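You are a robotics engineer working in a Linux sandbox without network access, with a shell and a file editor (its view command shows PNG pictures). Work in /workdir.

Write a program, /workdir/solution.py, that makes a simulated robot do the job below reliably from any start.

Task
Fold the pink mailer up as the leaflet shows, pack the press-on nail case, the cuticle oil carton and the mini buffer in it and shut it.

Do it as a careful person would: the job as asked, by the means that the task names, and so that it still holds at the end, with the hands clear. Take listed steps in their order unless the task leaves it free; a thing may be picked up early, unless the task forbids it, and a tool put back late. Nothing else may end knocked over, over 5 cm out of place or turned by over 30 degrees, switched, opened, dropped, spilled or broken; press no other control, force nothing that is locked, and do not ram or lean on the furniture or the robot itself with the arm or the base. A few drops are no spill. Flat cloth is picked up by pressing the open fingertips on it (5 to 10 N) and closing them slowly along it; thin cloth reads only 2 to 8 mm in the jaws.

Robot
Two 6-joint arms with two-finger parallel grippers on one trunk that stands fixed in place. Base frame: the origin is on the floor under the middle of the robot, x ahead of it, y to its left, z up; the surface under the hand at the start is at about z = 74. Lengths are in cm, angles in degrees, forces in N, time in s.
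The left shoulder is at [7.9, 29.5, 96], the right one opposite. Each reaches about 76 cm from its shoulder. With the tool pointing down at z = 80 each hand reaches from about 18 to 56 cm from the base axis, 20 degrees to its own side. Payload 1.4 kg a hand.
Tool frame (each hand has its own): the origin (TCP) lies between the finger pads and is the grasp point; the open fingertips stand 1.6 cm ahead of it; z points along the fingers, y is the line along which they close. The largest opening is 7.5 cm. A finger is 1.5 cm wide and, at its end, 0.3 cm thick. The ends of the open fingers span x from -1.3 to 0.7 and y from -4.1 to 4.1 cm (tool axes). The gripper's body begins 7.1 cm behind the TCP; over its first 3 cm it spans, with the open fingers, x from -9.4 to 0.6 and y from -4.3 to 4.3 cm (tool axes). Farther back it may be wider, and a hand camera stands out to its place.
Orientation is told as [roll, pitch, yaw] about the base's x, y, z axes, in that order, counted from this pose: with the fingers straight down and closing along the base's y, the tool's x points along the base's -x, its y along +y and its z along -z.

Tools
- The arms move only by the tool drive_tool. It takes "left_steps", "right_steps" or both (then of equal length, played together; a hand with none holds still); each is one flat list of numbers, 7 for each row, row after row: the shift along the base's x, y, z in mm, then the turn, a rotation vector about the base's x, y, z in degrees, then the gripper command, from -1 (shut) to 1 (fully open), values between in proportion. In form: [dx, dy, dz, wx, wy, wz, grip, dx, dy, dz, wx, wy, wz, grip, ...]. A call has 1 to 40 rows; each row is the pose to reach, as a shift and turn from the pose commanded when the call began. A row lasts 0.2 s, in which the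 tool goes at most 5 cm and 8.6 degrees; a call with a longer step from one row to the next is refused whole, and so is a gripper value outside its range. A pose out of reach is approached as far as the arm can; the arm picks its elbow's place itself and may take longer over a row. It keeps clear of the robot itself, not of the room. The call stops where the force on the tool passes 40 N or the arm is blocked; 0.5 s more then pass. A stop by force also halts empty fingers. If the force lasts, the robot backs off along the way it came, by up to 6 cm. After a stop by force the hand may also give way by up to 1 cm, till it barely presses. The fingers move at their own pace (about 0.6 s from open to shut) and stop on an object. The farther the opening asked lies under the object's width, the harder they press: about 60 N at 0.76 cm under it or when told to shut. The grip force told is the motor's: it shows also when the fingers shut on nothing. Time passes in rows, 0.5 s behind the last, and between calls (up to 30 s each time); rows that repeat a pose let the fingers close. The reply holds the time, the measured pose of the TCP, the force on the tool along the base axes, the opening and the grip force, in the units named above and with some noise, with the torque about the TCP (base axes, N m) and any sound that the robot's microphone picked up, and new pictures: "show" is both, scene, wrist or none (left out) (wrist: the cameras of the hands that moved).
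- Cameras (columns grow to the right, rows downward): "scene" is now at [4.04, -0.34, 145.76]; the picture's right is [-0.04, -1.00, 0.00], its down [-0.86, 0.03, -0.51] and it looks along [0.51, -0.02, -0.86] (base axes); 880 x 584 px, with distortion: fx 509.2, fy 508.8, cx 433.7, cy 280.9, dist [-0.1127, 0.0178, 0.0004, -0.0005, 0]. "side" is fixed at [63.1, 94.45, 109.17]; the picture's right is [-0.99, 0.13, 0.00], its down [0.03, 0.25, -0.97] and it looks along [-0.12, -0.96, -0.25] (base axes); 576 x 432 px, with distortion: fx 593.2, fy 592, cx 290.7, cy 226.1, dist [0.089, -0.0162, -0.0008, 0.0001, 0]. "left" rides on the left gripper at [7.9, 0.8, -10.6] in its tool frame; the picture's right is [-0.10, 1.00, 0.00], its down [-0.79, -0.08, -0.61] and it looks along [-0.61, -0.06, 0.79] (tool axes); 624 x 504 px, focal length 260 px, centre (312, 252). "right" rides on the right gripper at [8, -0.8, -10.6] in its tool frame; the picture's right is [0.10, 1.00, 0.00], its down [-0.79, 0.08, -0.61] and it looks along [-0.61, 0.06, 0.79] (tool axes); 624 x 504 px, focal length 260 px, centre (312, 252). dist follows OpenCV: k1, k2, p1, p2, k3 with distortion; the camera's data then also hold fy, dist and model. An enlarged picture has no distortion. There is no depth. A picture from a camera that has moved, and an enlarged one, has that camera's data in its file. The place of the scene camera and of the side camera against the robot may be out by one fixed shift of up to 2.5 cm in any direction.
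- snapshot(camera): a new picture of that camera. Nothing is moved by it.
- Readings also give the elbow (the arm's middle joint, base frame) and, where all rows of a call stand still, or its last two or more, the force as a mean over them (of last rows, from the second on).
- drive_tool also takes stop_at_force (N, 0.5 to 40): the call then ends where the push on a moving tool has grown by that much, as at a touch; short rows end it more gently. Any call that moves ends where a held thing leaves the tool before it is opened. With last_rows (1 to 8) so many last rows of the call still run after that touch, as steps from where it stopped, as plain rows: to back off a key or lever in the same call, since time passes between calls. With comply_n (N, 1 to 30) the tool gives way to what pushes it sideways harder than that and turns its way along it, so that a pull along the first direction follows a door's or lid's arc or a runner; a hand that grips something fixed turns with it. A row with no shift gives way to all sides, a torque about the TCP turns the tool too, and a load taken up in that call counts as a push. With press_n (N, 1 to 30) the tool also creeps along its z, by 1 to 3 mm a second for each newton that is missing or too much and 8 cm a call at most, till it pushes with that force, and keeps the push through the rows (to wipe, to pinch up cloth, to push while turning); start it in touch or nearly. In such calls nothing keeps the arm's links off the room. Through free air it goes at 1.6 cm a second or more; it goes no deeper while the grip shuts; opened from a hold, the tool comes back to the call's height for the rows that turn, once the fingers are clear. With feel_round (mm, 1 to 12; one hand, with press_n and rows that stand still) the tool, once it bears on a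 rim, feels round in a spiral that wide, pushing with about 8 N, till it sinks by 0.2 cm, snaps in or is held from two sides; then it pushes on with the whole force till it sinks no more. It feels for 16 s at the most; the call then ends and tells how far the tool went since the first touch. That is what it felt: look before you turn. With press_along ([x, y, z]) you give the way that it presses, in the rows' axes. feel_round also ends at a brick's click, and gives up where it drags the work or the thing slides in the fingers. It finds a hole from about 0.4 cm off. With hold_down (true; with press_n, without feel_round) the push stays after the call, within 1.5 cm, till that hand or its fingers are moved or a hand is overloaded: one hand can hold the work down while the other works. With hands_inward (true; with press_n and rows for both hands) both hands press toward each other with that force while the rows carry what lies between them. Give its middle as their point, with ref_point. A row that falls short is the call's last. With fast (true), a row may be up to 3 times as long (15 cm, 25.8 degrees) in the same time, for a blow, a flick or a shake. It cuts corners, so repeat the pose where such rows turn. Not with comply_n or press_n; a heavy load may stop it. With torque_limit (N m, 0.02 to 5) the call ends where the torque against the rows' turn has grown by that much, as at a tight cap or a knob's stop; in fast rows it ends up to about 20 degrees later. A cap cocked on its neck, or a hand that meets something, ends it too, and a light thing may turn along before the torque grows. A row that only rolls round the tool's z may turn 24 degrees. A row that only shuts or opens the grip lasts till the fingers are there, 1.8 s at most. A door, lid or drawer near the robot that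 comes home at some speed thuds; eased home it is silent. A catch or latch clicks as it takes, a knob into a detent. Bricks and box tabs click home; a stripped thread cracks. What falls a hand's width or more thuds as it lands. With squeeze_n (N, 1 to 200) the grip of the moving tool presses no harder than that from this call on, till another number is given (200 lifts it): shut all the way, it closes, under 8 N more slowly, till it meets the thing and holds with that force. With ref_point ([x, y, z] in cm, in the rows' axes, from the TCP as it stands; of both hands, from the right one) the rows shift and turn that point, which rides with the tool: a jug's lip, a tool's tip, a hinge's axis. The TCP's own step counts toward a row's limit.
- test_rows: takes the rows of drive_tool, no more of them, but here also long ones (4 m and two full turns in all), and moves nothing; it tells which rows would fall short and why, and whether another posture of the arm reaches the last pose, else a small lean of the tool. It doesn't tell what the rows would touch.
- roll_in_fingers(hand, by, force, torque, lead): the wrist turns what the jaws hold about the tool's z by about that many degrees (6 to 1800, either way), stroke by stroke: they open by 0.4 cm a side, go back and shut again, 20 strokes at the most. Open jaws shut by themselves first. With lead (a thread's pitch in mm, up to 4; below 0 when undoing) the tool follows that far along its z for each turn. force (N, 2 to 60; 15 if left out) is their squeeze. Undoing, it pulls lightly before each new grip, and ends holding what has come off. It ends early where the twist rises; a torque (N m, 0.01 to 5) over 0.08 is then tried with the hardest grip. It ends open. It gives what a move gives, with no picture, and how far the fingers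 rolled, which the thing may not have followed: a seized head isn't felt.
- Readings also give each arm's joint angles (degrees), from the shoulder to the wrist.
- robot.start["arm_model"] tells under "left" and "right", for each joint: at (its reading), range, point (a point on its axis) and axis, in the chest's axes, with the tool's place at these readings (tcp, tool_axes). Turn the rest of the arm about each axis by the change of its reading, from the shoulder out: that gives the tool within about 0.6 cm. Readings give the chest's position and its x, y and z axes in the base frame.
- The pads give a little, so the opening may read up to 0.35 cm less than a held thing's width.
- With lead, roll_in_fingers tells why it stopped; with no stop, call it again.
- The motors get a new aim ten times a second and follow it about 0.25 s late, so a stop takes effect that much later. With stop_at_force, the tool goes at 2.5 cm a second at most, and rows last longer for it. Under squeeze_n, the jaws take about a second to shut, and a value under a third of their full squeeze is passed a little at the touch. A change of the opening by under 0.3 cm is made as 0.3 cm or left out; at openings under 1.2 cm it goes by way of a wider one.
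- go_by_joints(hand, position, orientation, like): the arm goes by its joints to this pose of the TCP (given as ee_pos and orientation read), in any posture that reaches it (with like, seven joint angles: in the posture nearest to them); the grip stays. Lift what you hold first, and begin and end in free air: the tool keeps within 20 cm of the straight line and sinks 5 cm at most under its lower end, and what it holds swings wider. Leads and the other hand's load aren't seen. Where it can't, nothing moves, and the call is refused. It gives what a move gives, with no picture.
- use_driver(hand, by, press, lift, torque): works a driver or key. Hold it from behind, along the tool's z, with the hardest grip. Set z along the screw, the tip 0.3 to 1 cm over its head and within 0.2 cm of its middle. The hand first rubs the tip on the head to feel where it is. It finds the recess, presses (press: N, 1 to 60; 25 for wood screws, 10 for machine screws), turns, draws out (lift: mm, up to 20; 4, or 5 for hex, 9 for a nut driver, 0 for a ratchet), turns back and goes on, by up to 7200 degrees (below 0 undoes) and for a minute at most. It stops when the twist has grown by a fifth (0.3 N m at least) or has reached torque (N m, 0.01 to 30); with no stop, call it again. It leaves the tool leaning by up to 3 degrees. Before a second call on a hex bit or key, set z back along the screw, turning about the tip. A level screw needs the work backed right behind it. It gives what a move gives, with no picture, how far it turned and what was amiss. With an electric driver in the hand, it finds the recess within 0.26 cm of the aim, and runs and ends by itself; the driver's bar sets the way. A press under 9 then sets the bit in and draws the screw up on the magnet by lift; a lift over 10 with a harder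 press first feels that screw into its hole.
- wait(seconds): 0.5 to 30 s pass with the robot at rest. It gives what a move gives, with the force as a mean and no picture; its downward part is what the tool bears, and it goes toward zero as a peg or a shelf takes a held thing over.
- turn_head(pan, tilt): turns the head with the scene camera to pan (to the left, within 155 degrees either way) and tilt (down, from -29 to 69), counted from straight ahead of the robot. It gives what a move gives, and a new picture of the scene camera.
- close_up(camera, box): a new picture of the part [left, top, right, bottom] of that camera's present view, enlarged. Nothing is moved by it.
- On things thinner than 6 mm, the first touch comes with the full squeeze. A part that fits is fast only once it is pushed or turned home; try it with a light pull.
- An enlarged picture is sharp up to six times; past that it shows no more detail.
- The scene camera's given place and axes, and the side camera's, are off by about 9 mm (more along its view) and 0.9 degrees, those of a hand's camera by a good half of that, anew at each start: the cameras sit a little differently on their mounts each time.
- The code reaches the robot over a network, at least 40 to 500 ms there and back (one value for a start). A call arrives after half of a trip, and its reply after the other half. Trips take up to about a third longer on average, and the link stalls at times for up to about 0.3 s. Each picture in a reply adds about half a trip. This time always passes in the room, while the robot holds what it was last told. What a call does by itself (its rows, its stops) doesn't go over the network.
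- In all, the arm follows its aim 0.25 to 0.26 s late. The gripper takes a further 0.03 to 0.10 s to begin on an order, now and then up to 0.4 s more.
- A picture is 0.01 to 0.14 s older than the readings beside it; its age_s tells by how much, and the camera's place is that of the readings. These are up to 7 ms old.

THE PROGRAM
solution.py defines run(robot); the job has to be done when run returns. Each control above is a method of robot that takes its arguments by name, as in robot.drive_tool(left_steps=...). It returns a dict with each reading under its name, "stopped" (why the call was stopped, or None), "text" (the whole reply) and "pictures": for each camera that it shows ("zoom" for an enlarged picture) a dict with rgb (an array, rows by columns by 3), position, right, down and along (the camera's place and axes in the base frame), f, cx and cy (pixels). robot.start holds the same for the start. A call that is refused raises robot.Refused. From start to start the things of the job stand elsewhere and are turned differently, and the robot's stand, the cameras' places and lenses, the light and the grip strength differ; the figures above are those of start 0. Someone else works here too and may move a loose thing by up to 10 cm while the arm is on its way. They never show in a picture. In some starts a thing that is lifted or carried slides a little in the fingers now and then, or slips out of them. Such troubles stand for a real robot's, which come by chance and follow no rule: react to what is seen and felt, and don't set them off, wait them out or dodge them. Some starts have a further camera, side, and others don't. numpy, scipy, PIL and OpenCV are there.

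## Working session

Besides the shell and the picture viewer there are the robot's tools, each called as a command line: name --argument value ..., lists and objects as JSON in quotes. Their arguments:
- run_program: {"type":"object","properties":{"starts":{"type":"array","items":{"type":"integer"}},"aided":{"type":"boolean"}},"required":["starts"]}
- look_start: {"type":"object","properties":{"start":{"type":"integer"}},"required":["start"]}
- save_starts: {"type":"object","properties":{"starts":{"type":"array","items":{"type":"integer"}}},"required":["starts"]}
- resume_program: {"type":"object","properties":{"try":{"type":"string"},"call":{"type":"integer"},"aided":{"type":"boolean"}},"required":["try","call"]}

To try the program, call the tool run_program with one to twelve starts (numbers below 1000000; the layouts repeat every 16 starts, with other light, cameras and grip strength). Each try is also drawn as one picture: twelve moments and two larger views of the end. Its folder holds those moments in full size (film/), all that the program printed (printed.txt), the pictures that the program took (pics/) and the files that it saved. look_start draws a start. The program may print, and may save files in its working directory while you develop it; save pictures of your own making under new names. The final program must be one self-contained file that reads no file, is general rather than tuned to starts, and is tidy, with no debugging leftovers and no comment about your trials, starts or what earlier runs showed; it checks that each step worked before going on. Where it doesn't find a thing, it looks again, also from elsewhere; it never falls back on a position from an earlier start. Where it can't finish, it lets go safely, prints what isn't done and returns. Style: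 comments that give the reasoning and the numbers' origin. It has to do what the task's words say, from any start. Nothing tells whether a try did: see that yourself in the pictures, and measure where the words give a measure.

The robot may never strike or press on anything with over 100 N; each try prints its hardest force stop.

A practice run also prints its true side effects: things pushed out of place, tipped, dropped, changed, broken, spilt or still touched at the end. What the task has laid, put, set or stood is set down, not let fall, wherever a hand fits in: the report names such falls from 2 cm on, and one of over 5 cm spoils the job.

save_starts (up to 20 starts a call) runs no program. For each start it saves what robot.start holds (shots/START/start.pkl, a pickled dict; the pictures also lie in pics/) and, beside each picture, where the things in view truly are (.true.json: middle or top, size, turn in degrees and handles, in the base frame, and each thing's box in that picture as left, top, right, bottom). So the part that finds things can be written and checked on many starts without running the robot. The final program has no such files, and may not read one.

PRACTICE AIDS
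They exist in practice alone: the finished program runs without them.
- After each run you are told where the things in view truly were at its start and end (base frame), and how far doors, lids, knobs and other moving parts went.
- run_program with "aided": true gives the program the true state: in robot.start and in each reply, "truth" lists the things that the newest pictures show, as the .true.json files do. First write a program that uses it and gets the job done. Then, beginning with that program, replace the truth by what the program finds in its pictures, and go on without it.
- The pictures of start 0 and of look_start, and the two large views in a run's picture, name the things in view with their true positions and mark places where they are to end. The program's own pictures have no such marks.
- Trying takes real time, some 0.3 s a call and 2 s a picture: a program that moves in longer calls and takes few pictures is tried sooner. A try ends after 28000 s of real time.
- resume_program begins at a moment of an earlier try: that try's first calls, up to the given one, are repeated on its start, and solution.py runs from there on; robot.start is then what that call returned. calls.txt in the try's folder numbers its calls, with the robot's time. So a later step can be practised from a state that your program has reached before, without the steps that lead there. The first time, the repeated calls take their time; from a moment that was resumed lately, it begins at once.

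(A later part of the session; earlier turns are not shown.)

```bash
cd /workdir/src; cat g_plan.py h_ways.py
```

```text
# ---------------------------------------------------------------- planning

ROOMY = 2.5                                      # more clearance than this is no better
CHEST = vec(-50, -50, 78.5), vec(17.1, 50, 86.4)  # the plate under the arms, and the centimetre round it that the robot guards
PARKED = {name: fk(name, vec(-25, 0, 75, 68, 90, 0)) for name in HANDS}  # high at the sides, out of the head's view
# A hand is steered by its fingertips, so a gap counts for more there than at the wrist. They may touch what they work on.
WORTH = np.r_[np.interp(BALLS[:, 2], (-8, 1.6), (1, 3)), np.ones(9)]
BULK = np.flatnonzero(np.r_[(BALLS[:, 3] > 1) | (BALLS[:, 2] > 1), np.ones(9)])  # the balls that can meet the other arm
AT_WORK = np.r_[np.where(BALLS[:, 2] > -3, 9, 0), np.zeros(9)]
PINCHING = np.where(np.arange(len(WORTH)) < FINGER_BALLS, 9, 0)


def ball_gaps(X, r, Y, s):
    """The least gap between each set of balls X[i] and the balls Y."""
    squares = dot(X, X)[..., None] + dot(Y, Y) - 2 * X @ Y.T
    return (np.sqrt(np.maximum(squares, 0)) - s - r[:, None]).min((-1, -2))


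def worry(room):
    """The cost of a clearance. Added up, these costs keep one narrow place from excusing another."""
    return 3 * np.exp(-np.clip(room, -9, 9) / 1.5)


def brace(steps):
    """A hand that presses the mailer down also pushes against half of the other's level push, or it would be dragged along."""
    return -0.5 * np.reshape([step.push + 0 * step.p for step in steps[2:]], (-1, 3)).mean(0) * (1, 1, 0)


class Space:
    """Where an arm may be: inside its limits, and clear of robot, table, mailer and whatever else stands there."""

    def __init__(self):
        self.table, self.things, self.loads = None, {}, {}
        self.bias = {name: np.zeros(6) for name in HANDS}

    def commanded(self, hand, P, R, push):
        """The joint angles that the robot is asked for. It is these that it keeps in range and clear of itself."""
        q = ik(hand, P, R)[0] - self.bias[hand]
        return q + give(hand, q, push + 0 * P)

    def bulk(self, hand, P, R, jaws, push):
        X, r, _ = body(hand, *fk(hand, self.commanded(hand, P, R, push)), jaws)
        return np.float32(X[:, BULK]), np.float32(r[BULK])

    def reach(self, hand, P, R, push=ZERO):
        """The room to the joints' limits, 5 degrees to the centimetre."""
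        room = (ik(hand, P, R, self.bias[hand])[1] - 3) / 5
        if push.any():
            q = self.commanded(hand, P, R, 1.2 * push)
            room = np.minimum(room, np.minimum(q - RANGES[:, 0], RANGES[:, 1] - q).min(-1) / 5 + 1.5)
        return room

    def gap(self, X, mailer, way=None):
        """How far points are from the table, the mailer and the low things. Panels that lie flat are part of the table."""
        gaps = {name: mailer.gap(name, X) for name in PANELS if mailer.outline(name)[:, 2].max() > TABLE + 0.7}
        gaps.update({name: thing.gap(X) for name, thing in self.things.items()}, table=X[..., 2] - TABLE)
        return np.min([gap + (way.allowance(name) if way else 0) for name, gap in gaps.items()], 0)

    def room(self, hand, P, R, jaws, mailer, way=None, other=None):
        """The clearance of poses in cm."""
        X, r, _ = body(hand, P, R, jaws)
        near, far = self.gap(X, mailer, way), np.minimum(box_gap(X, *CHEST), self.table.gap(X))
        room = np.minimum(np.minimum((near - r) * WORTH, far - r).min(-1), self.reach(hand, P, R))
        if hand in self.loads:
            room = np.minimum(room, 1.5 * self.gap(P[:, None] + self.loads[hand] @ np.swapaxes(R, -1, -2), mailer).min(-1))
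        return room if other is None else np.minimum(room, ball_gaps(X, r, *other) - 1)

    def rate(self, hand, steps, way, other=None):
        """The least clearance along the steps for each of the choices that they hold."""
        room = np.minimum(np.min([self.reach(hand, step.p, step.R, step.push) for step in steps], 0), ROOMY)
        for step in steps:
            i = np.flatnonzero(room > -0.5)
            room[i] = np.minimum(room[i], self.room(hand, step.p[i], step.R[i], step.jaws, step.mailer, way, other))
            if step.push.any():
                X, r = self.bulk(hand, step.p[i], step.R[i], step.jaws, (1.2 * step.push + 0 * step.p)[i])
                room[i] = np.minimum(room[i], (box_gap(X, *CHEST) - r).min(-1) - 0.3)
        return room

    def route(self, hand, start, goal, jaws, mailer, other):
        """Poses that lead from one pose to another through free air, and their least clearance."""
        def lifted(pose, rise, back):
            p, R = pose
            return [(p + rise * k * (UP * (1 - back) - R[:, 2] * back), R) for k in (.25, .5, .75, 1)]
        lifts = [(0, 0), (4, 0), (4, 1), (9, 0), (9, 1)]
        vias = list(product((0, 6, 13, 22), (0, 0.35, 0.75)))
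        parked, best = ik(hand, *PARKED[hand])[0], None
        for first, last, (rise, inward) in sorted(product(lifts, lifts, vias), key=lambda c: c[0][0] + c[1][0] + c[2][0] + 25 * c[2][1]):
            up, down = lifted(start, *first), lifted(goal, *last)[::-1]
            a, b = ik(hand, *up[-1])[0], ik(hand, *down[0])[0]
            p, R = fk(hand, (a + b) / 2 * (1 - inward) + parked * inward)
            via, k = ik(hand, p + rise * UP, R)[0], np.linspace(0, 1, 2 + int(np.abs(b - a).max() / 7 + rise / 2 + 10 * inward))[:, None]
            poses = up + list(zip(*fk(hand, a + (b - a) * k + 4 * k * (1 - k) * (via - (a + b) / 2)))) + down + [goal]
            P, R = map(np.array, zip(*poses))
            room = self.room(hand, P, R, jaws, mailer, None, other)
            # The ends are as close to things as the work needs; from there the clearance has to grow.
            wanted = np.min([np.full(len(P), 2.0)] + [room[i] + 0.3 * norm(P - P[i]) for i in (0, -1)], 0)
            lack = (wanted - room).max() + max(0.0, min(room[0], 0) - room.min())
            if best is None or lack < best[0] - 0.1:
                best = lack, poses, room.min() - min(room[0], 0)
            if best[0] < 0.25:
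                break
        return best[1:]


def turns(out, leans, tilts, twists):
    """Tool axes in the mailer's frame, and a cost: leaning toward out and along the crease, closing along out."""
    out = vec(*out, 0)
    lean, tilt, twist = vec(list(product(leans, tilts, twists))).T
    along = np.cross(UP, out)
    R = spin(np.outer(lean, along)) @ spin(np.outer(tilt, out)) @ spin(np.outer(twist, UP)) @ axes(-UP, along)
    return R, np.abs(lean - leans[0]) / 80 + np.abs(tilt) / 80 + np.abs(wrap(twist, 180)) / 200


def leaning(leans, headings=8, rolls=12):
    """Tool axes that lean by these angles in every direction and are rolled every way, and their leans."""
    lean, heading, roll = vec([c for c in product(leans, np.arange(headings) * 360 / headings, np.arange(rolls) * 360 / rolls)
                               if c[0] or not c[1]]).T
    return spin(arm_plane(heading)[0] * lean[:, None]) @ spin(np.outer(roll, UP)) @ axes(-UP, vec(1, 0, 0)), lean


class Way:
    """A piece of work and the ways to do it. steps(mailer, turn, spot) gives its poses, for one choice or for many."""

    def __init__(self, steps, turned, spots, touching=(), pinched=None, cost=0.0, held_for=None):
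        self.steps, self.touching, self.pinched, self.held_for = steps, touching, pinched, held_for
        self.turn, self.cost = np.repeat(turned[0], len(spots), 0), np.add.outer(turned[1], cost + np.zeros(len(spots))).ravel()
        self.spot = np.tile(vec(spots), (len(turned[0]), 1))

    def allowance(self, name):
        return PINCHING if name == self.pinched else AT_WORK * (name in self.touching)


class Plan:
    """One way, the hand that takes it, and the other hand's hold."""

    def __init__(self, way, i, hand, hold, room, score):
        self.way, self.i, self.hand, self.hold, self.room, self.score = way, i, hand, hold, room, score

    def steps(self, mailer):
        return list(self.way.steps(mailer, self.way.turn[self.i], self.way.spot[self.i]))


def alone(space, mailer, way, hand, other, like=None):
    """The best way for one hand beside the balls of the other arm, with the tool turned much like a given one."""
    steps = list(way.steps(mailer, way.turn, way.spot))
    room = space.rate(hand, steps, way, other)
    score = -worry(room) - way.cost - (0 if like is None else norm(rotvec(steps[0].R @ like.T)) / 60)
    i = np.argmax(np.where(room > 0, score, room - 99))
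    return Plan(way, i, hand, None, room[i], score[i])


def hold_options(space, mailer, holds, hand, states, held):
    """The holds that have room in all these states of the mailer, cheapest first: cost, room, way, number, pose, jaws and push."""
    options = []
    for hold in holds:
        first, second, *_, last = hold.steps(mailer, hold.turn, hold.spot)
        room = space.rate(hand, [first, second] + [last._replace(mailer=state) for state in states], hold)
        cost = hold.cost + worry(room) - 0.8 * (np.arange(len(room)) == held.i if held and held.way is hold and held.hand == hand else 0)
        options += [(cost[j], room[j], hold, j, last.p[j], last.R[j], last.jaws, last.push) for j in np.flatnonzero(room > -0.5)]
    return sorted(options, key=lambda option: option[0])[:400]


def choose(space, mailer, ways, holds, held=None):
    """The best pair of a way to work and a hold for the other hand. held is a hold that a hand has already."""
    best = None

    def beats(cost):
        return -cost > (best.score + 0.03 if best else -99)
    for way, hand in product(ways, HANDS):
        steps = list(way.steps(mailer, way.turn, way.spot))
        room = space.rate(hand, steps, way)
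        cost, steps = way.cost + worry(room), steps[:way.held_for]
        order = [i for i in np.argsort(cost) if room[i] > -0.5 and beats(cost[i])]
        # The cheapest choices are much alike, and may all be in the holder's way.
        order = order[:15] + order[15:215:1 + len(order[15:215]) // 45]
        if order and not holds:
            best = Plan(way, order[0], hand, None, room[order[0]], -cost[order[0]])
        options = order and hold_options(space, mailer, holds, OTHER[hand], [steps[k].mailer for k in (0, len(steps) // 2, -1)], held)
        if not options:
            continue
        costs, rooms, kinds, numbers, P, R, jaws, pushes = map(np.array, zip(*options))
        # The arms have to stay apart both as they are and as they are commanded.
        holder = [space.bulk(OTHER[hand], P, R, jaws, led * (pushes + brace(steps) * (pushes[:, 2:] < -15))) for led in (0, 1)]
        for i in order:
            j = np.flatnonzero(beats(costs + cost[i] + worry(4)))
            if len(j):
                *poses, push = map(np.array, zip(*[(step.p[i], step.R[i], step.jaws, (step.push + 0 * step.p)[i]) for step in steps]))
                gaps = np.min([ball_gaps(Y[j], r, space.bulk(hand, *poses, led * push)[0].reshape(-1, 3), np.tile(r, len(steps))) - 1.2 - 0.8 * led
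                               for led, (Y, r) in enumerate(holder)], 0)
                total = cost[i] + costs[j] + worry(np.minimum(gaps - 1, 4))
                k = np.argmin(total)
                if beats(total[k]):
                    hold = Plan(kinds[j[k]], numbers[j[k]], OTHER[hand], None, rooms[j[k]], 0)
                    best = Plan(way, i, hand, hold, min(room[i], hold.room, gaps[k]), -total[k])
    return best


# ---------------------------------------------------------------- ways to handle card

SWEEP_JAWS = 3.5
ROCK = 16
HEM, HEM_JAWS = 3.3, 3.4  # how far the fingertips reach over a fold of the lid, and the opening that then holds its flap at 140 degrees
EAR_BEND, FRONT_BEND = 170, 156  # as far as they go: then they spring back to about upright
SLANTS = (0, -15, 15, -30, 30, -45, 45)
GRIP_OF_TABLE = 0.65  # friction of card on the table, from the force while dragging
# Places on the free edges for a finger, clear of the thumb notch and of the tabs.
EDGE = {'front': [(u, -12.2) for u in (-4, 4)],
        **{'inner' + side: [(s * 22.85, 0)] for side, s in SIGN.items()},
        **{'wing' + side: [(s * 14, 19)] for side, s in SIGN.items()}}


def press_on(spots, force=22, path=(), tray=None, jaws=0):
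    """Fingertips stand on the mailer's base or in the tray, to hold it or to drag it along a path. Open, they can turn it too."""
    def steps(mailer, turn, spot):
        def pose(thing):
            R = thing.R @ turn
            return thing.centre + spot @ thing.R[:, :2].T + (TRAY_FLOOR if tray else CARD) * UP - R[..., 2] * TIP + corner_drop(R), R
        p, R = pose(tray or mailer)
        yield Step(p + (6 if tray else 4) * UP, R, jaws, ZERO, mailer)
        yield Step(p + UP, R, jaws, ZERO, mailer)
        yield Step(p, R, jaws, -force * UP, mailer)
        for before, state in zip(path, path[1:]):
            drag = GRIP_OF_TABLE * unit(pose(state)[0] - pose(before)[0])
            yield Step(*pose(state), jaws, force * (drag - UP), mailer if tray else state)
    R, lean = leaning((0, 15, 30, 45) if tray else (0, 11, 22, 32), 12 if jaws else 8)
    level = np.abs(R[:, 2, 1]) * jaws < 0.1
    return Way(steps, (R[level], 0.7 * (lean[level] / 32) ** 2), spots, ('table', TRAY) if tray else ('table',))


def rock_back():
    """Shut fingertips press on the raised lid. The mailer rocks about its back crease, and what lay flat leaves the table."""
    def steps(mailer, turn, spot):
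        R, rocked = mailer.R @ turn, mailer.but(base=ROCK)
        offset = corner_drop(R) - R[..., 2] * TIP
        yield Step(mailer.on('lid', spot, CARD / 2) + offset + 3 * UP, R, 0, ZERO, mailer)
        yield Step(mailer.on('lid', spot, CARD / 2) + offset, R, 0, ZERO, mailer)
        yield Step(rocked.on('lid', spot, CARD / 2) + offset, R, 0, ZERO, rocked)
    R, lean = leaning((0, 11, 22, 32))
    return Way(steps, (R, lean / 100), [(0, 19), (0, 16.5)], ('lid',))


def flip_up(name, force):
    """The outer finger's pad slides against a flat edge, bears hard on it, and carries it up by friction."""
    def steps(mailer, turn, spot):
        R, out = mailer.R @ turn, mailer.crease(name)[1]
        offset = corner_drop(R) - fingertip(R, WIDE, out) - CARD / 2 * UP
        p = mailer.on(name, spot) * (1, 1, 0) + (TABLE + CARD / 2) * UP + offset
        yield Step(p + out + 4 * UP, R, WIDE, ZERO, mailer)
        yield Step(p + out + 0.8 * UP, R, WIDE, ZERO, mailer)
        yield Step(p + out, R, WIDE, -5 * UP, mailer)
        yield Step(p, R, WIDE, -5 * UP - force * out, mailer)
        for angle, share in ((16, 1), (30, 1), (45, 0.8), (60, 0.4)):
            state = mailer.but(**{name: angle})
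            yield Step(state.on(name, spot) + offset, R, WIDE, -share * force * out, state)
    # The least lean that keeps the inner finger off the card: the edge slips sooner with more.
    return Way(steps, turns(PANELS[name][2], (6.5,), (0, -12, 12, -24, 24, -34, 34), (0, 180)), EDGE[name], ('table', name))


def bearing(mailer, name, spot, R, depth, jaws):
    """Where the TCP is when the outer finger bears on a panel's outer face, so far in from its free edge.
< truncated lines 261-382 >
...if not path:
            # The hand is too soft sideways to keep anything in place by itself; the table's friction does that.
            yield Step(p, R, 0, -10 * UP, mailer)
        for state in path:
            state = mailer.moved(state.centre, state.yaw)
            yield Step(*pinch(state, name, turn, spot), 0, -2 * UP, state)
    wide = 4.5 if name in HANDLES else 3.5
    layers = [layer + name[-1] for layer in ('top', 'inner', 'fear', 'bear') if name.startswith('outer')]
    return Way(steps, in_plane(PANELS[name][2], SLANTS), spots, layers, name)


def take_ear(side):
    """A back ear is pinched and set upright together with its wall, which also holds the mailer."""
    name = 'bear' + side

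    def steps(mailer, turn, spot):
        mailer = mailer.but(**{name: mailer.angle[name] + 4})
        p, R = pinch(mailer, name, turn, spot)
        yield Step(p - 5 * R[..., 2], R, 2.6, ZERO, mailer)
        yield Step(p, R, 2.6, ZERO, mailer)
        for k in (0, 0.5, 1):
            state = mailer.but(back=(1 - k) * mailer.angle['back'] + k * 90)
            yield Step(*pinch(state, name, turn, spot), 0, -k * np.interp(state.angle[name], (0, 80), (3, 10)) * UP, state)
    return Way(steps, in_plane((0, 1), range(-72, 73, 6)), [(SIGN[side] * u, 8.3) for u in (12.4, 13, 13.6)], ('fear' + side,), name)


def carry(name, out, slants, spots, goals, askew=0):
    """A panel is pinched and taken through goals, each a few angles of the creases that it hangs on."""
    def steps(mailer, turn, spot):
        before, mailer = mailer, mailer.but(**{name: mailer.angle[name] + askew})
        p, R = pinch(mailer, name, turn, spot)
        yield Step(p - 5.5 * R[..., 2], R, 4.5 + abs(askew) / 10, ZERO, before)
        yield Step(p, R, 4.5 + abs(askew) / 10, ZERO, before)
        yield Step(p, R, 0, ZERO, mailer)
        for goal in goals:
            for k in (1 / 3, 1 / 2, 1):
                mailer = mailer.but(**{n: (1 - k) * mailer.angle[n] + k * a for n, a in goal.items()})
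                yield Step(*pinch(mailer, name, turn, spot), 0, ZERO, mailer)
    return Way(steps, in_plane(out, slants), spots, pinched=name)


def press_top(side, force):
    """Shut fingertips stand on a finished side wall."""
    def steps(mailer, turn, spot):
        R = mailer.R @ turn
        p = mailer.on('base', spot, 6.3 + CARD / 2) - R[..., 2] * TIP + corner_drop(R)
        yield Step(p + 3 * UP, R, 0, ZERO, mailer)
        yield Step(p + UP, R, 0, ZERO, mailer)
        yield Step(p, R, 0, -force * UP, mailer)
    return Way(steps, turns((SIGN[side], 0), (0, 15), (0, -15, 15, -30, 30), range(0, 360, 30)), [(SIGN[side] * 9.47, 0)],
               [layer + side for layer in ('outer', 'top', 'inner', 'fear', 'bear', 'wing')])


def astride(state, name, turn, spot, jaws, depth, gap=0.0, steep=0.0, push=(0, 0)):
    """Jaws astride the fold between the lid and one of its flaps, pushing along the lid and onto it.

    The outer fingertip is at a depth past the fold and a gap off the lid, and the fingers are steeper than the lid by an angle.
    """
    _, out, face = state.crease(name)
    Q = rot(np.cross(face, out), steep)
    R, tip = Q @ state.frame('lid')[0] @ turn, state.on('lid', spot, -CARD / 2 - gap) - depth * out
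    return Step(tip - fingertip(R, jaws, -Q @ face), R, jaws, push[1] * face - push[0] * out, state)


def lay_over(mailer, name, turn, spot):
    """Open jaws slide over the lid's rim and lay a flap over."""
    for depth, gap, jaws, angle in ((-4.8, 1.8, 5, 0), (-2.3, 1.8, 5, 0), (1, 1.8, 5, 112), (1.7, 0.4, 3.8, 121), (HEM, 0.2, HEM_JAWS, 136)):
        yield astride(mailer.but(**{name: max(angle, mailer.angle[name])}), name, turn, spot, jaws, depth, gap, push=(5 * (depth > 0), 0))


def refold(name):
    """A wing is squeezed flat again. It springs up between the fingers, and would wedge in jaws that are not wide open."""
    def steps(mailer, turn, spot):
        yield from lay_over(mailer, name, turn, spot)
        yield astride(mailer.but(**{name: 172}), name, turn, spot, 0, HEM, -CARD)
        for depth in (2.7, -3.3):
            yield astride(mailer.but(**{name: 96}), name, turn, spot, WIDE, depth, 0.9)
    return Way(steps, in_plane(PANELS[name][2], SLANTS + (-60, 60)), [(PANELS[name][1][0], v) for v in (18, 19.3)], (name, 'lid', 'tuck'))


def tuck_in(depth=HEM):
    """The lid is lowered by its fold, with the tuck flap held back. Inside the front wall the jaws let it unfold.

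    The flap is not squeezed flat, for it has to spring against that wall to hold the lid.
    """
    def steps(mailer, turn, spot):
        def step(lid, tuck, jaws, depth=depth, **more):
            return astride(mailer.but(lid=lid, tuck=tuck), 'tuck', turn, spot, jaws, depth, **more)
        yield from lay_over(mailer, 'tuck', turn, spot)
        # A push down along the upright lid keeps the mailer from sliding.
        for lid in np.maximum((-35, -15, 3, 20, 38), mailer.angle['lid']):
            yield step(lid, 140, HEM_JAWS, push=(np.interp(lid, (-35, -10, 10, 38), (2, 4, 4, 1.5)), min(2.5, (lid - mailer.angle['lid']) / 12)))
        # By degrees the tool comes to halve the angle between lid and flap.
        for lid, half, steep in ((50, 22, 11), (61, 25, 21), (71, 29, 29)):
            yield step(lid, 180 - 2 * half, max(HEM_JAWS, 2 * depth * sin(half) + 2 * CARD), steep=steep, push=(1, 3))
        # Then the front finger climbs over the ridge, and comes down on the lid just behind it.
        for lid, steep, ahead, force in ((71, 50, 0.9, 3), (72, 80, 1.0, 3), (77, 100, 1.0, 4), (89, 105, -1.5, 7), (91, 91, -1.5, 9)):
            yield step(lid, 178 - lid, depth + ahead, steep=steep, push=(0, force))
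        yield step(91, 90, 0, 1.5, steep=82, push=(0, 10))
    return Way(steps, in_plane((0, 1), SLANTS), [(u, 23.6) for u in (-2, 0, 2)], ('tuck', 'lid', 'front'), cost=(0.3, 0, 0.3), held_for=7)


def z_fold(bend, wing, lid):
    """The right wing, pinched, carries the lid's crease round the back wall's arc while the lid keeps its slope.

    A pinch slips at about 0.8 N m, so it is as near to that crease as the wing's shape allows.
    """
    def steps(mailer, turn, spot):
        p, R = pinch(mailer, 'wingR', turn, spot)
        yield Step(p - 5.5 * R[..., 2], R, 3.5, ZERO, mailer)
        yield Step(p, R, 3.5, ZERO, mailer)
        rest, first = mailer.angle['back'], mailer.angle['back'] + mailer.angle['lid']
        for back in np.linspace(rest, bend, 8):
            slope = np.interp(back, (rest, bend), (first, lid))
            state = mailer.but(back=back, lid=slope - back, wingR=np.interp(back, (rest, rest + 30), (mailer.angle['wingR'], wing)))
            force = (crease_torque(19, back, rest) + crease_torque(17.5, max(back - slope, 0))) / 6.3
            yield Step(*pinch(state, 'wingR', turn, spot), 0, force * state.across('back')[1], state)
    return Way(steps, in_plane((1, 0), SLANTS), [(9.9, 15)], ('lid', 'table'), 'wingR', abs(wing - 92) / 60 + abs(lid - 40) / 60)


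def pick_and_put(thing, goals=()):
    """Goods are taken by their long sides and set down at one of the goals, each a place and a turn in the mailer."""
    width, wide = thing.size[1], min(WIDE, thing.size[1] + 2.8)

    def steps(mailer, turn, spot):
        def pose(centre, Q, lean, jaws):
            R = Q @ spin(lean[..., None] * vec(1, 0, 0)) @ turn
            return centre + (0.25 + np.abs(R[..., 2:, 1]) * jaws / 2) * UP + corner_drop(R) - TIP * R[..., 2], R
        p, R = pose(thing.centre, thing.R, spot[..., 0], wide)
        yield Step(p + 7 * UP, R, wide, ZERO, mailer)
        yield Step(p + 2.5 * UP, R, wide, ZERO, mailer)
        yield Step(p, R, wide, ZERO, mailer)
        yield Step(*pose(thing.centre, thing.R, spot[..., 0], width), width, ZERO, mailer)
        if goals:
            p, R = pose(mailer.on('base', spot[..., 2:4], CARD / 2), mailer.R @ spin(spot[..., 4:] * UP), spot[..., 1], width)
            yield Step(p + 7.7 * UP, R, width, ZERO, mailer)
            yield Step(p + 3 * UP, R, width + 0.9, ZERO, mailer)
            yield Step(p, R, width + 0.9, ZERO, mailer)
    # Jaws that lean across the thing still have to meet both its sides: one may be 0.9 cm higher than the other.
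    most = atan2(0.9, width)
    spots = vec([(a, b, *goal) for a, b, goal in product((0, -most, most), (0, -16, 16), goals or [()])])
    cost = np.abs(spots[:, 0]) / most * 0.7 + np.abs(spots[:, 1]) / 50
    return Way(steps, turns((0, 1), (0,), (0, -15, 15, -30, 30), (0, 180)), spots, ('table', *SIZES), cost=cost)


def look_in():
    """A hand's camera looks steeply down into the mailer."""
    def steps(mailer, turn, spot):
        R = mailer.R @ turn
        yield Step(mailer.on('base', spot, 24) + 8 * R[..., 0] * (1, 1, 0) - R @ CAMERA, R, WIDE, ZERO, mailer)
    R, lean = leaning((0, 15, 30))
    aimed = R[:, 2] @ unit(-CAMERA) < -cos(43)
    return Way(steps, (R[aimed], lean[aimed] / 40), [(0, 0)])


HANDLES = {'wingR': [(10.6, 18.5)], 'wingL': [(-10.6, 18.5)], 'front': [(u, -8.6) for u in (-6.5, -4, 4, 6.5)]}
ON_LID = {side: press_on(list(product(s * vec(-5, -1, 3), (10, 15, 19)))) for side, s in SIGN.items()}
BY_BACK = press_on(list(product((0, 2, 4, 6), (-2,))))
BY_FRONT, ON_BASE = press_on(list(product((-4, 0, 4), (-0.5,)))), press_on(list(product((-5, -2, 2, 5), (2.5,))), 19)
AT_SIDE = take_wall('outerL', [(-12.6, v) for v in (-2, 0, 2)])
AT_FRONT = take_wall('front', HANDLES['front'])
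AT_EAR = take_ear('R')
Z_FOLDS = [z_fold(140, wing, lid) for wing in (94, 80) for lid in (24, 38)]
EASE_WING = {name: carry(name, PANELS[name][2], SLANTS, HANDLES[name], [], -16) for name in ('wingR', 'wingL')}
BEND_TUCK = carry('tuck', (0, 1), SLANTS, [(u, 25.6) for u in (-4, 0, 4)], [{'lid': -85, 'tuck': 140}, {'lid': -55, 'tuck': 78}], 25)


# ---------------------------------------------------------------- where to work

def apart(pose, other):
    """How far poses (x, y, yaw) are from each other; 4 degrees count as a centimetre."""
    off = vec(pose) - other
    return np.hypot(norm(off[..., :2]), wrap(off[..., 2]) / 4)


def handles(mailer):
    """The panels by which the mailer can be slid and turned."""
    return ['front'] if mailer.angle['front'] > 55 else [name for name in ('wingR', 'wingL') if mailer.angle[name] > 55]


class Slides:
    """The poses within the hands' reach to which the mailer can be slid without touching anything, and the ways there."""

    GRID = np.stack(np.meshgrid(np.arange(22, 56, 1.5), np.arange(-33, 13, 1.5), np.arange(-200, -44, 5), indexing='ij'), -1)
    POSES, NODES = GRID.reshape(-1, 3), np.arange(GRID.size // 3).reshape(GRID.shape[:3])

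    def __init__(self, space, mailer):
        self.mailer, self.first = mailer, np.argmin(apart(mailer.pose, self.POSES))
        self.room = self.clearances(space).ravel()
        a = self.NODES[1:-1, 1:-1, 1:-1].ravel()
        a, b = np.repeat(a, 27), (a[:, None] + self.NODES[:3, :3, :3].ravel() - self.NODES[1, 1, 1]).ravel()
        free = np.minimum(self.room[a], self.room[b]) > min(0.3, self.room[self.first] - 0.1)
        a, b = a[free], b[free]
        cost = apart(self.POSES[a], self.POSES[b]) * (1 + 2 * (worry(self.room[a]) + worry(self.room[b])) ** 2)
        self.before = csgraph.dijkstra(csr_matrix((cost, (a, b)), (len(self.room),) * 2), False, self.first, True)[1]

    def clearances(self, space):
        """Flat card passes under the robot's chest, and raised card over the tray. The base may jut over the table's edge."""
        table, X = space.table, self.mailer.local(self.mailer.rims())
        ground, things = table.map.points(), [thing for thing in space.things.values() if self.mailer.gap('base', thing.centre) > 1]
        maps = np.stack([np.min([table.free] + [thing.gap(ground) for thing in things], 0),
                         np.minimum(table.free, ground[..., 0] - CHEST[1][0]), table.inside + 4.5])
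        kinds = [X[X[:, 2] < 4], X[X[:, 2] > 3], self.mailer.local(self.mailer.outline('base'))]
        places = np.pad(self.GRID[:, :, :1, :2], ((0, 0), (0, 0), (0, 0), (0, 1)))
        return np.stack([np.min([table.map.read(image, places + points @ rot(UP, yaw).T).min(-1) for image, points in zip(maps, kinds) if len(points)], 0)
                         for yaw in self.GRID[0, 0, :, 2]], -1)

    def state(self, pose):
        return self.mailer.moved(pose, pose[2])

    def stands(self, home):
        nodes = self.NODES[::2, ::2, ::2].ravel()
        poses = self.POSES[nodes[(self.before[nodes] >= 0) & (self.room[nodes] > 1)]]
        return map(self.state, poses[np.argsort(apart(home, poses))[:90]])

    def path(self, goal):
        nodes = [np.argmin(apart(goal.pose, self.POSES) + 99 * (self.before < 0))]
        while self.before[nodes[0]] >= 0:
            nodes.insert(0, self.before[nodes[0]])
        poses = self.POSES[nodes]
        poses[1:-1] = (poses[:-2] + 2 * poses[1:-1] + poses[2:]) / 4
        return [self.mailer, *map(self.state, poses[:0:-2][::-1])]


def best_stand(space, mailer, home, works, inertia=0.5):
    """A score and a pose near home with room for all works, or else for the first ones.

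    A work is the angles that it starts from, its ways and its holds.
    """
    def score(state, bonus, floor):
        bonus, room = bonus - 0.035 * apart(home, state.pose), enough
        for k, (angles, ways, holds) in enumerate(hardest_first):
            if room + bonus > floor:
                plan = choose(space, state.but(**angles), ways, holds)
                room = min(room, plan.room if plan else -2)
                if room + bonus <= floor:
                    hardest_first.insert(0, hardest_first.pop(k))
        return room + bonus - 5 * (room < 0.2)
    hardest_first, enough = list(works), 1.3
    best = score(mailer, inertia, -np.inf), mailer
    for state in Slides(space, mailer).stands(home) if best[0] < enough else ():
        best = max(best, (score(state, 0, best[0]), state), key=lambda pair: pair[0])
    return best if best[0] > -2 or len(works) == 1 else best_stand(space, mailer, home, works[:(len(works) + 1) // 2], inertia)


def plan_slide(space, mailer, goal):
    """The grip that slides the mailer to a goal, or as far toward it as one grip reaches. A handle is better than friction."""
    path = Slides(space, mailer).path(goal)
    force, jaws = (19, WIDE) if abs(wrap(goal.yaw - mailer.yaw)) > 5 else (12, 0)
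    for by_handle, share in product((True, False), (1, 0.75, 0.5, 0.3)):
        part = path[:1 + int(np.ceil(share * (len(path) - 1)))]
        ways = ([take_wall(name, HANDLES[name], part) for name in handles(mailer)] if by_handle
                else [press_on(list(product((-5, 0, 5), (-3, 3, 9)[:2 + (mailer.angle['back'] < 7)])), force, part, jaws=jaws)])
        plan = choose(space, mailer, ways, [])
        if plan and plan.room > 0.4:
            return plan
    raise Failed('no hand can slide the mailer to where there is room')
```

```bash
cd /workdir/src; sed -n 60,190p h_ways.py
```

```text
def bearing(mailer, name, spot, R, depth, jaws):
    """Where the TCP is when the outer finger bears on a panel's outer face, so far in from its free edge.

    While the panel is flatter than the finger, it is the edge that lies on the finger.
    """
    edge, out = mailer.on(name, spot, -CARD / 2), mailer.crease(name)[1]
    along, face = mailer.across(name)
    finger = -R[..., 2]
    return edge - depth * np.where(dot(finger, face)[..., None] > 0, finger, along) - fingertip(R, jaws, out)


def sweep_over(name, bend, length, rest, cost=0.0):
    """The outer finger goes under a raised panel, leaning, and comes upright as it pushes the panel round its level crease.

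    Upright, it keeps its height however the load makes the soft wrist lag.
    """
    def steps(mailer, turn, spot):
        rest, (crease, out, up) = mailer.angle[name], mailer.crease(name)
        jaws, deepest = (SWEEP_JAWS, 1.8) if rest > 5 else (WIDE, 2.4)
        mailer = mailer if rest > 5 else mailer.but(**{name: 17})
        width = dot(mailer.on(name, spot) - crease, mailer.across(name)[0])[..., None]

        def turned(angle):
            return rot(np.cross(up, out), np.interp(angle, (35, 80), (27, 0))) @ mailer.R @ turn
        R = turned(rest)
        bite = np.clip((mailer.on(name, spot)[..., 2:] - TABLE - 0.3 - corner_drop(R)[..., 2:]) / -R[..., 2:, 2], 0, deepest)
        p, down = bearing(mailer, name, spot, R, bite, jaws), 4 * (bite < deepest)
        yield Step(p + 2 * out + 4 * UP, R, jaws, ZERO, mailer)
        yield Step(p + 2 * out, R, jaws, -down * UP, mailer)
        # A low edge stays on the finger by friction, which takes a push toward the crease.
        stick = np.interp(rest, (22, 35), (6, 0))
        yield Step(p + 0.1 * UP, R, jaws, -stick * out * (rest > 5), mailer)
        for angle in [a for a in (25, 45, 65, 85, 110, 132, 152) if mailer.angle[name] + 7 < a < bend - 10] + [bend]:
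            state, depth = mailer.but(**{name: angle}), np.interp(angle, (110, 132), (2, 1.4))
            along, face = state.across(name)
            # The push is that for a soft crease: too much would send the finger up and over the edge.
            push = 0.7 * face * crease_torque(length, angle, rest) / (width - depth * (angle > 80)) - along * np.interp(angle, (35, 80), (stick, 0))
            opening = np.interp(angle, (17, 65), (jaws, SWEEP_JAWS))
            yield Step(bearing(state, name, spot, turned(angle), depth, opening), turned(angle), opening, push, state)
    # Under a low edge there is no room for a slanting fingertip.
    tilts, twists = ((0, -15, 15), (0, 180)) if rest < 20 else ((0, -18, 18, -32, 32), (0, 180, 20, -20, 160, 200))
    return Way(steps, turns(PANELS[name][2], (6, 15, -3), tilts, twists), EDGE[name], ('table', name), cost=cost)


def roll_over(side):
    """The inner finger carries a side flap up and over; the outer one comes down behind the outer wall and backs it."""
    outer, top, inner = wall_creases(side)

    def steps(mailer, turn, spot):
        out, mailer, rest = mailer.crease(outer)[1], mailer.but(back=90), (mailer.angle[outer], mailer.angle[top] + mailer.angle[inner])
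        # Angles of the outer wall and of the two creases of its top together, as equally stiff creases share a push.
        stages = np.clip([(6, 10), (25, 25), (45, 42), (68, 58), (84, 75), (88, 100), (90, 125), (90, 150)], np.minimum(rest, (90, 125)), None)
        for k, (wall, fold) in enumerate(np.unique(stages, axis=0)):
            state, slope = mailer.but(**{outer: wall, top: fold / 2, inner: fold / 2, 'fear' + side: 90, 'bear' + side: 90}), wall + fold
            R = rot(np.cross(UP, out), np.interp(slope, (50, 125), (34, 0))) @ mailer.R @ turn
            # It ends off the middle, so that the finger's heel is clear of the walls.
            v = np.interp(slope, (16, 160), (0, 2)) * turn[..., 1, :1]
            edge, (along, face) = state.on(inner, spot + v * (0, 1), -CARD / 2), state.across(inner)
            tip = edge - np.where(dot(R[..., 2], face)[..., None] < 0, -(2.0 if k == 0 else 2.8) * R[..., 2] - 0.6 * out, 1.9 * along - 0.15 * out)
            jaws = 0 if slope < 130 else min(WIDE, dot(state.crease(top)[0] - state.on(inner, (SIGN[side] * 21, 0)), out) + np.interp(fold, (100, 150), (3, 0.6)))
            p = tip - fingertip(R, jaws, -out)
            if k == 0:
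                start = p + (2.5 * out if slope < 110 else 1.5 * UP)
                yield Step(start + 4 * UP, R, jaws, ZERO, mailer)
                yield Step(start, R, jaws, ZERO, mailer)
            yield Step(p, R, jaws, face * crease_torque(11, fold / 2) / 4.2 * (fold < 120), state)
        # The tabs only reach their slots when the fingers squeeze close to them.
        state = mailer.but(**{outer: 90, top: 90, inner: 90})
        yield Step(state.on(outer, (SIGN[side] * 11.3, 0) + v * (0, 1), 0.35) - TIP * R[..., 2], R, 2.6, ZERO, state)
    return Way(steps, turns(PANELS[outer][2], (0,), (0, -15, 15, -28, 28), (0, 180)), EDGE[inner], ('table', outer, top, inner, 'fear' + side, 'bear' + side))


def swing_in(name):
    """Shut fingers reach down beside an ear whose wall is raised, and push it right round its crease."""
    wall, radii = PANELS[name][0], BALLS[:FINGER_BALLS, 3]
    (s, _), (_, t) = PANELS[name][2], PANELS[wall][2]

    def against(state, R, spot):
        """The TCP's place when the fingers, which widen upward, touch the ear."""
        p = state.on(name, spot[..., :2]) - TIP * R[..., 2]
        outside, over = state.beside(name, p[..., None, :] + BALLS[:FINGER_BALLS, :3] @ np.swapaxes(R, -1, -2))
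        return p - np.where(outside < radii / 2, over + radii + CARD / 2, 0).max(-1)[..., None] * state.across(name)[1]

    def steps(mailer, turn, spot):
        rest, loose = mailer.angle[name], wall == 'back' and not mailer.stands('L')
        for angle in np.linspace(rest, EAR_BEND, 2 + int((EAR_BEND - rest) / 20)):
            # A wall that nothing holds leans the way that its ear is pushed (angles as measured).
            state = mailer.but(**{name: angle, wall: mailer.angle[wall] + loose * np.interp(angle, (0, 45, 90, 135, 170), (28, 22, 8, 0, -5))})
            # The third number of a spot tells how far the hand rolls along with the ear.
            R = mailer.R @ turn @ spin(spot[..., 2:] * s * t * np.interp(angle, (20, 150), (0, 1)) * UP)
            if angle == rest:
                p = against(mailer, R, spot) - 1.6 * mailer.across(name)[1]
                yield Step(p - 6 * R[..., 2], R, 0, ZERO, mailer)
                yield Step(p, R, 0, ZERO, mailer)
            yield Step(against(state, R, spot), R, 0, 0.8 * crease_torque(5.65, angle, rest) / 3.8 * state.across(name)[1], state)
    R, lean = leaning((0, 14, 28, 42))
    heel = atan2(t * R[:, 1, 0], -s * R[:, 0, 0])
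    keep, spots = np.abs(heel + 25) < 90, [(s * 13.5, t * 8.8, roll) for roll in (0, 45, 90)]
    return Way(steps, (R[keep], (lean / 40 + np.abs(heel + 15) / 120)[keep]), spots, (name, wall), cost=(0, 0.15, 0.4))


def pinch(mailer, name, turn, spot):
    """The pose of a hand whose fingertips reach to a spot of a panel; turn is given in the panel's frame."""
    R = mailer.frame(name)[0] @ turn
    return mailer.on(name, spot, 0.35 * name.startswith('outer')) - TIP * R[..., 2], R


def in_plane(out, slants):
    """Tool axes, in a panel's frame, that come over its edge on one side and close on its faces, and their cost."""
    out = vec(*out, 0)
    slant, side = vec(list(product(slants, (1, -1)))).T
    return spin(np.outer(slant, UP)) @ axes(-out + 0 * side[:, None], np.outer(side, np.cross(UP, out))), np.abs(slant) / 100


def take_wall(name, spots, path=()):
    """An upright wall is pinched from above, to keep it and the mailer in place or to slide them along a path."""
    def steps(mailer, turn, spot):
        # A crease that is bent a little farther springs back, but one that is opened stays open.
        mailer = mailer.but(**{name: np.clip(92, mailer.angle[name], mailer.angle[name] + 8 * (name in HANDLES))})
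        p, R = pinch(mailer, name, turn, spot)
        yield Step(p - 6 * R[..., 2], R, wide, ZERO, mailer)
        yield Step(p, R, wide, ZERO, mailer)
        yield Step(p, R, 0, ZERO, mailer)
        if not path:
            # The hand is too soft sideways to keep anything in place by itself; the table's friction does that.
            yield Step(p, R, 0, -10 * UP, mailer)
        for state in path:
            state = mailer.moved(state.centre, state.yaw)
            yield Step(*pinch(state, name, turn, spot), 0, -2 * UP, state)
```

```bash
cd /workdir/src; cat i_bench.py
```

```text
# ---------------------------------------------------------------- keeping track

GAZES = ((-3, 60), (-25, 62), (22, 58), (-3, 45))  # pan and tilt; the first shows all that the hands can reach


class Eyes:
    """The head's camera tells where things are. A hand's camera tells where that hand is among them."""

    def __init__(self, robot):
        self.rig, self.space = Rig(robot), Space()
        self.hands = self.rig.hands
        self.mailer = self.wood = self.gaze = self.head = None
        self.head_turn, self.head_shift = np.eye(3), np.zeros(3)
        self.woods = {name: wood_colour(View(robot.start['pictures'][name])) for name in HANDS}

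    def balls(self, name, pad=0.0):
        hand = self.hands[name]
        X, r, _ = body(name, *hand.pose, hand.opening)
        return X, r + pad

    def head_view(self, around=None, gaze=None):
        """The whole scene in a direction, or a close-up around some points."""
        if around is None:
            picture = self.rig.picture('scene') if gaze == self.gaze else self.rig.call('turn_head', pan=gaze[0], tilt=gaze[1])['pictures']['scene']
        else:
            px, size = project(self.head, around), self.head['rgb'].shape[1::-1]
            box = *np.clip(px.min(0) - 30, 0, np.subtract(size, 60)), *np.clip(px.max(0) + 30, 60, size)
            picture = self.rig.call('close_up', camera='scene', box=[int(a) for a in box])['pictures']['zoom']
        view = View(picture, None, [ball for name in HANDS for ball in zip(*self.balls(name, 1.0))])
        view.turn, view.shift = self.head_turn, self.head_shift
        plate = [(CHEST[1][0] + 0.3, y, CHEST[1][2]) for y in range(-45, 46, 5)] + [(0, y, CHEST[1][2]) for y in (45, -45)]
        cv2.fillPoly(view.blind, [np.int32(project(view.camera, vec(plate)))], 1)
        if around is None:
            self.gaze, self.head = gaze, view.camera
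        return view

    def hand_view(self, name, load=()):
        hand, picture = self.hands[name], self.rig.picture(name)
        p, R = hand.raw
        if hand.opening > 6 and len(hand.mounts) < 7:
            hand.mounts += [d for d in [mount_error(picture, p, R, hand.opening)] if d is not None]
        place, turn = picture['position'] + R @ np.median(hand.mounts or [np.zeros(3)], 0), hand.pose[1] @ R.T
        picture = {**picture, 'position': hand.pose[0] + turn @ (place - p), **{k: turn @ picture[k] for k in ('right', 'down', 'along')}}
        own = list(zip(*self.balls(name, 0.45)))[:len(BALLS) - 4]
        own += [(hand.pose[0] + hand.pose[1] @ point + UP, 1.8) for point in load]
        view = View(picture, hand.pose[0], own + list(zip(*self.balls(OTHER[name], 1.3))))
        # Many pictures show little but the mailer, so a camera keeps the most wooden colour that it has seen.
        self.woods[name] = min(self.woods[name], wood_colour(view), key=lambda wood: 2 * wood[0] - wood[1])
        return view

    def search(self, thing, view=None):
        """Find a thing near its last place or anywhere, turning the head if need be. Gives it and the view."""
        for gaze in GAZES:
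            view = view or self.head_view(gaze=gaze)
            self.wood = self.wood or wood_colour(view)
            for radius, turn in ((13, 36), (42, 180)):
                found, score = find(view, self.wood, thing, radius, turn)
                if score > (0.36 if thing.name == CASE else 0.45) + 0.2 * (turn < 180):
                    return found, view
            view = None
        raise Failed(f'the {thing.name} is not to be seen')

    def make_out(self, view, mailer, creases):
        """Fit the mailer closely. If it has another shape than was thought, the rough search may have put it wrong."""
        shapes = [with_angles(self.mailer, [(name, angle)]) for name, spread in creases.items() for angle in likely_angles(mailer, name, spread, 25)]
        found = [find(view, self.wood, state, 18, 48) for state in [mailer] + shapes]
        mailer = found[np.argmax([score + 0.04 * (k == 0) for k, (_, score) in enumerate(found)])][0]
        close = self.head_view(mailer.rims())
        mailer = refine([close], fit(close, mailer, place=1, yaw=3, **doubts(mailer, 5, **creases))[0], **creases)
        mailer, share = fit(close, mailer, place=0.3, yaw=1, reach=1, **doubts(mailer, 3))
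        if share < 0.55:
            raise Failed('the mailer does not look as it should')
        return mailer

    def take_stock(self, **creases):
        """Find mailer, tray and table afresh. The head's camera is put where, on average, it agrees with the hands."""
        fixes = np.vstack([hand.fixes for hand in self.hands.values()])
        offset = fixes.sum(0) / max(len(fixes), 1) * (1, 1, 0, 0, 0, 0)
        self.head_shift = self.head_shift - offset[:3]
        for hand in self.hands.values():
            hand.fixes, hand.shift = hand.fixes - offset, hand.shift - offset[:3]
        mailer, view = self.search(self.mailer or Mailer((45, -5), 0))
        if self.mailer is None:
            # The flat blank's size and shape tell the camera's height and tilt.
            mailer = fit(view, mailer, turn=0.6, shift=1.5, place=9, yaw=9)[0]
            self.head_turn, self.head_shift = view.turn, view.shift
        else:
            mailer = self.make_out(view, mailer, creases)
        self.mailer, tray = mailer.settled(), self.search(self.space.things.get(TRAY) or Thing(TRAY, vec(55, 5, TABLE), 0), view)[0]
        self.space.things[TRAY], self.space.table = tray, self.space.table or Table(view, self.wood, mailer, tray)
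        self.space.table.map.middle -= offset[:3]

    def register(self, name, view, **creases):
        """Fit a hand's view to the mailer. If that takes more than a hand is ever off, the mailer has been moved."""
        def guesses():
            yield np.eye(3), ZERO, 1
            seen = find(view, self.woods[name], self.mailer, 6, 12)[0]
            turn = rot(UP, self.mailer.yaw - seen.yaw)
            yield turn, self.mailer.centre - view.pivot - turn @ (seen.centre - view.pivot), 1
            for shift in (ZERO, *1.5 * arm_plane(np.arange(0, 360, 90))[0]):
                yield np.eye(3), shift, 1.4
        fits, hand = [], self.hands[name]
        for view.turn, view.shift, doubt in guesses():
            mailer, found = fit(view, self.mailer, turn=2.5 * doubt, shift=0.7 * doubt, reach=2.5 * doubt, **doubts(self.mailer, 2.5, **creases))
            fits.append((agreement(view, mailer), found, mailer, view.turn, view.shift))
            view.turn, view.shift = np.eye(3), ZERO
            if found > (0.8 if len(hand.fixes) else 0.9):
                break
        _, found, mailer, view.turn, view.shift = max(fits, key=lambda result: result[0])
        if found < 0.5 or norm(hand.shift + view.shift) > (3.5 if len(hand.fixes) > 4 else 5.5):
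            raise Failed(f'the {name} hand does not see the mailer where it was')
        return mailer

    def put_right(self, name, view):
        self.hands[name].put_right(view.shift, view.turn)
        self.space.bias[name] = self.hands[name].bias

    def look(self, name, **creases):
        """Put a hand's pose right by what its camera shows of the mailer, and the creases that it is to work on."""
        view = self.hand_view(name, self.space.loads.get(name, ()))
        self.mailer = self.register(name, view, **creases).settled()
        self.put_right(name, view)
        return view

    def measure(self, name, **creases):
        """See with two cameras what has become of the creases that a hand has worked on."""
        head, view = self.head_view(self.mailer.rims()), self.hand_view(name)
        mailer, found = fit(head, self.mailer, place=0.7, yaw=2.5, **creases)
        if found > 0.6:
            self.mailer = self.mailer.moved(mailer.centre, mailer.yaw)
        mailer = refine([head, view], self.register(name, view, **creases), **creases)
        self.mailer = fit(view, mailer, turn=1, shift=0.3, reach=1, **doubts(mailer, 2.5))[0].settled()
        self.put_right(name, view)


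class Bench(Eyes):
    """Both hands at the mailer: getting about, holding it, and sliding it to where they can work on it."""

    held = None

    def travel(self, name, p, R, jaws=None):
        """Go to a pose through free air. With no jaws given, the grip stays as it is."""
        hand = self.hands[name]
        if norm(p - hand.aim[0]) > 15 or norm(rotvec(R @ hand.aim[1].T)) > 45:
            hand.forget_posture()
        slim = None if jaws is None else min(jaws, hand.jaws)
        for _ in range(2):
            poses, room = self.space.route(name, hand.aim, (p, R), hand.opening if slim is None else slim, self.mailer, self.balls(OTHER[name]))
            if room > -0.3:
                self.rig.move(name, [Step(*pose, slim) for pose in poses] + [Step(jaws=jaws)], stride=3.5)
                hand.check_aim()
                return
            if not self.held or self.held.hand == name:
                self.park(OTHER[name])
        raise Failed(f'the {name} hand found no free way')

    def park(self, name):
        hand = self.hands[name]
        if norm(hand.aim[0] - PARKED[name][0]) > 6:
            if self.mailer:
                poses, _ = self.space.route(name, hand.aim, PARKED[name], hand.jaws, self.mailer, self.balls(OTHER[name]))
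            else:
                poses = zip(*fk(name, np.linspace(hand.joints, ik(name, *PARKED[name])[0], 12)))
            self.rig.move(name, [Step(*pose) for pose in poses] + [Step(jaws=WIDE)], stride=3.5, squeeze_n=200)
            hand.check_aim()

    def survey(self, **creases):
        self.let_go()
        for name in sorted(HANDS, key=lambda name: -self.hands[name].pose[0][2]):
            self.park(name)
        self.take_stock(**creases)

    def approach(self, plan):
        """Bring a hand to the first step of a plan. Its jaws stay open until its camera's mount is known."""
        step = plan.steps(self.mailer)[0]
        self.travel(plan.hand, step.p, step.R, WIDE if len(self.hands[plan.hand].mounts) < 3 else step.jaws)

    def touch_down(self, name, over, pressing):
        """Meet a surface at 2 cm a second, for a faster touch is a blow, and then press."""
        self.rig.move(name, [over])
        self.rig.move(name, [pressing._replace(push=-6 * UP)], stride=0.4)
        self.rig.move(name, [pressing], stride=0.8)

    def feel(self, name, level, most):
        """A fingertip that presses on something tells its own height better than the camera does."""
        hand = self.hands[name]
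        p, R = hand.pose
        error = level - (p + fingertip(R, hand.opening, -UP) - corner_drop(R))[2]
        hand.shift = hand.shift + np.clip(error, -most, most) * UP
        return error

    def grip(self, plan, name):
        """Close on a panel. Gives the rest of the plan's steps for the spot and the turn at which the jaws did close."""
        rig, hand, steps = self.rig, self.hands[plan.hand], plan.steps(self.mailer)
        rig.move(hand.name, steps[:2], stride=1.5)
        rig.settle(hand.name, steps[1])
        rig.go(hand.name, jaws=0)
        (p, R), (Q, t) = hand.pose, steps[2].mailer.frame(name)
        if norm(p - steps[1].p) > 2 or hand.opening < CARD / 3:
            raise Failed('the jaws did not get over the card')
        return list(plan.way.steps(self.mailer, Q.T @ R, ((p + TIP * R[:, 2] - t) @ Q)[:2]))[2:]

    def hold(self, plan, look=True):
        self.approach(plan)
        if not plan.way.pinched:
            if look:
                self.look(plan.hand)
            steps = plan.steps(self.mailer)
            self.touch_down(plan.hand, *steps[1:3])
            self.rig.move(plan.hand, steps[3:], stride=1.5)
        else:
            self.look(plan.hand, **{plan.way.pinched: 4})
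            steps = self.grip(plan, plan.way.pinched)
            self.rig.move(plan.hand, steps[1:], stride=1.0)
        self.held, self.mailer = plan, steps[-1].mailer

    def lean_back(self, angle):
        """The hand that holds a back ear turns the back wall to an angle."""
        hand, by = self.hands[self.held.hand], angle - self.mailer.angle['back']
        (p, R), Q, pivot = hand.aim, rot(self.mailer.u, by), self.mailer.crease('back')[0]
        self.rig.go(hand.name, pivot + Q @ (p - pivot), Q @ R, push=hand.push, stride=1)
        self.mailer = self.mailer.but(back=angle)

    def let_go(self):
        if self.held:
            if self.held.way is AT_EAR and not self.mailer.stands('L'):
                self.lean_back(64)  # where it would spring to
            name, pinched, self.held = self.held.hand, self.held.way.pinched, None
            p, R = self.hands[name].pose
            if pinched:
                self.rig.move(name, [Step(p, R), Step(jaws=3)], rest=3)
                self.rig.go(name, p - 6 * R[:, 2])
            else:
                self.rig.move(name, [Step(p + 0.5 * UP, R), Step(p + 4 * UP)])

    def back_off(self):
        """Whatever the hands were about: ease the push, open the jaws, and draw the fingers out along their length."""
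        holder, self.held, self.space.loads = self.held and self.held.hand, None, {}
        for name in sorted(HANDS, key=lambda name: name == holder):
            hand = self.hands[name]
            if self.mailer and hand.pose[0][2] < TABLE + 26:
                # Bent card springs back and takes the soft hand along, so the aim follows it twice.
                for step in (lambda p, R: Step(), Step, Step, lambda p, R: Step(jaws=WIDE if p[2] > TABLE + 9 else max(hand.opening + 1, 3), push=hand.push),
                             lambda p, R: Step(p - 7 * R[:, 2]), lambda p, R: Step(p + 3 * UP)):
                    with suppress(Failed):
                        self.rig.move(name, [step(*hand.pose)], stride=1.2, rest=2)

    def plan(self, ways, holds):
        plan = choose(self.space, self.mailer, ways, holds, self.held)
        if not plan or plan.room < 0:
            raise Failed('the hands have no room')
        return plan

    def prepare(self, ways, holds):
        """Choose how to do a piece of work, hold the mailer for it, and bring the working hand over its start."""
        plan = self.plan(ways, holds)
        old, new = self.held, plan.hold
        if not (old and new and (old.way, old.i, old.hand) == (new.way, new.i, new.hand)):
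            self.let_go()
            self.park(plan.hand if new else OTHER[plan.hand])
            if new:
                self.hold(new)
        self.approach(plan)
        return plan

    def stand(self, home, works, inertia=0.5):
        """Slide the mailer to a place near home where the hands have room for these works, unless it is at one."""
        for inertia in (inertia, 1.2):
            goal = best_stand(self.space, self.mailer, home, works, inertia)[1]
            for near in (0.8, 2, 3):
                if apart(goal.pose, self.mailer.pose) > near:
                    plan = plan_slide(self.space, self.mailer, goal)
                    self.let_go()
                    self.park(OTHER[plan.hand])
                    self.hold(plan)
                    self.survey()
            if goal is self.mailer:
                return
```

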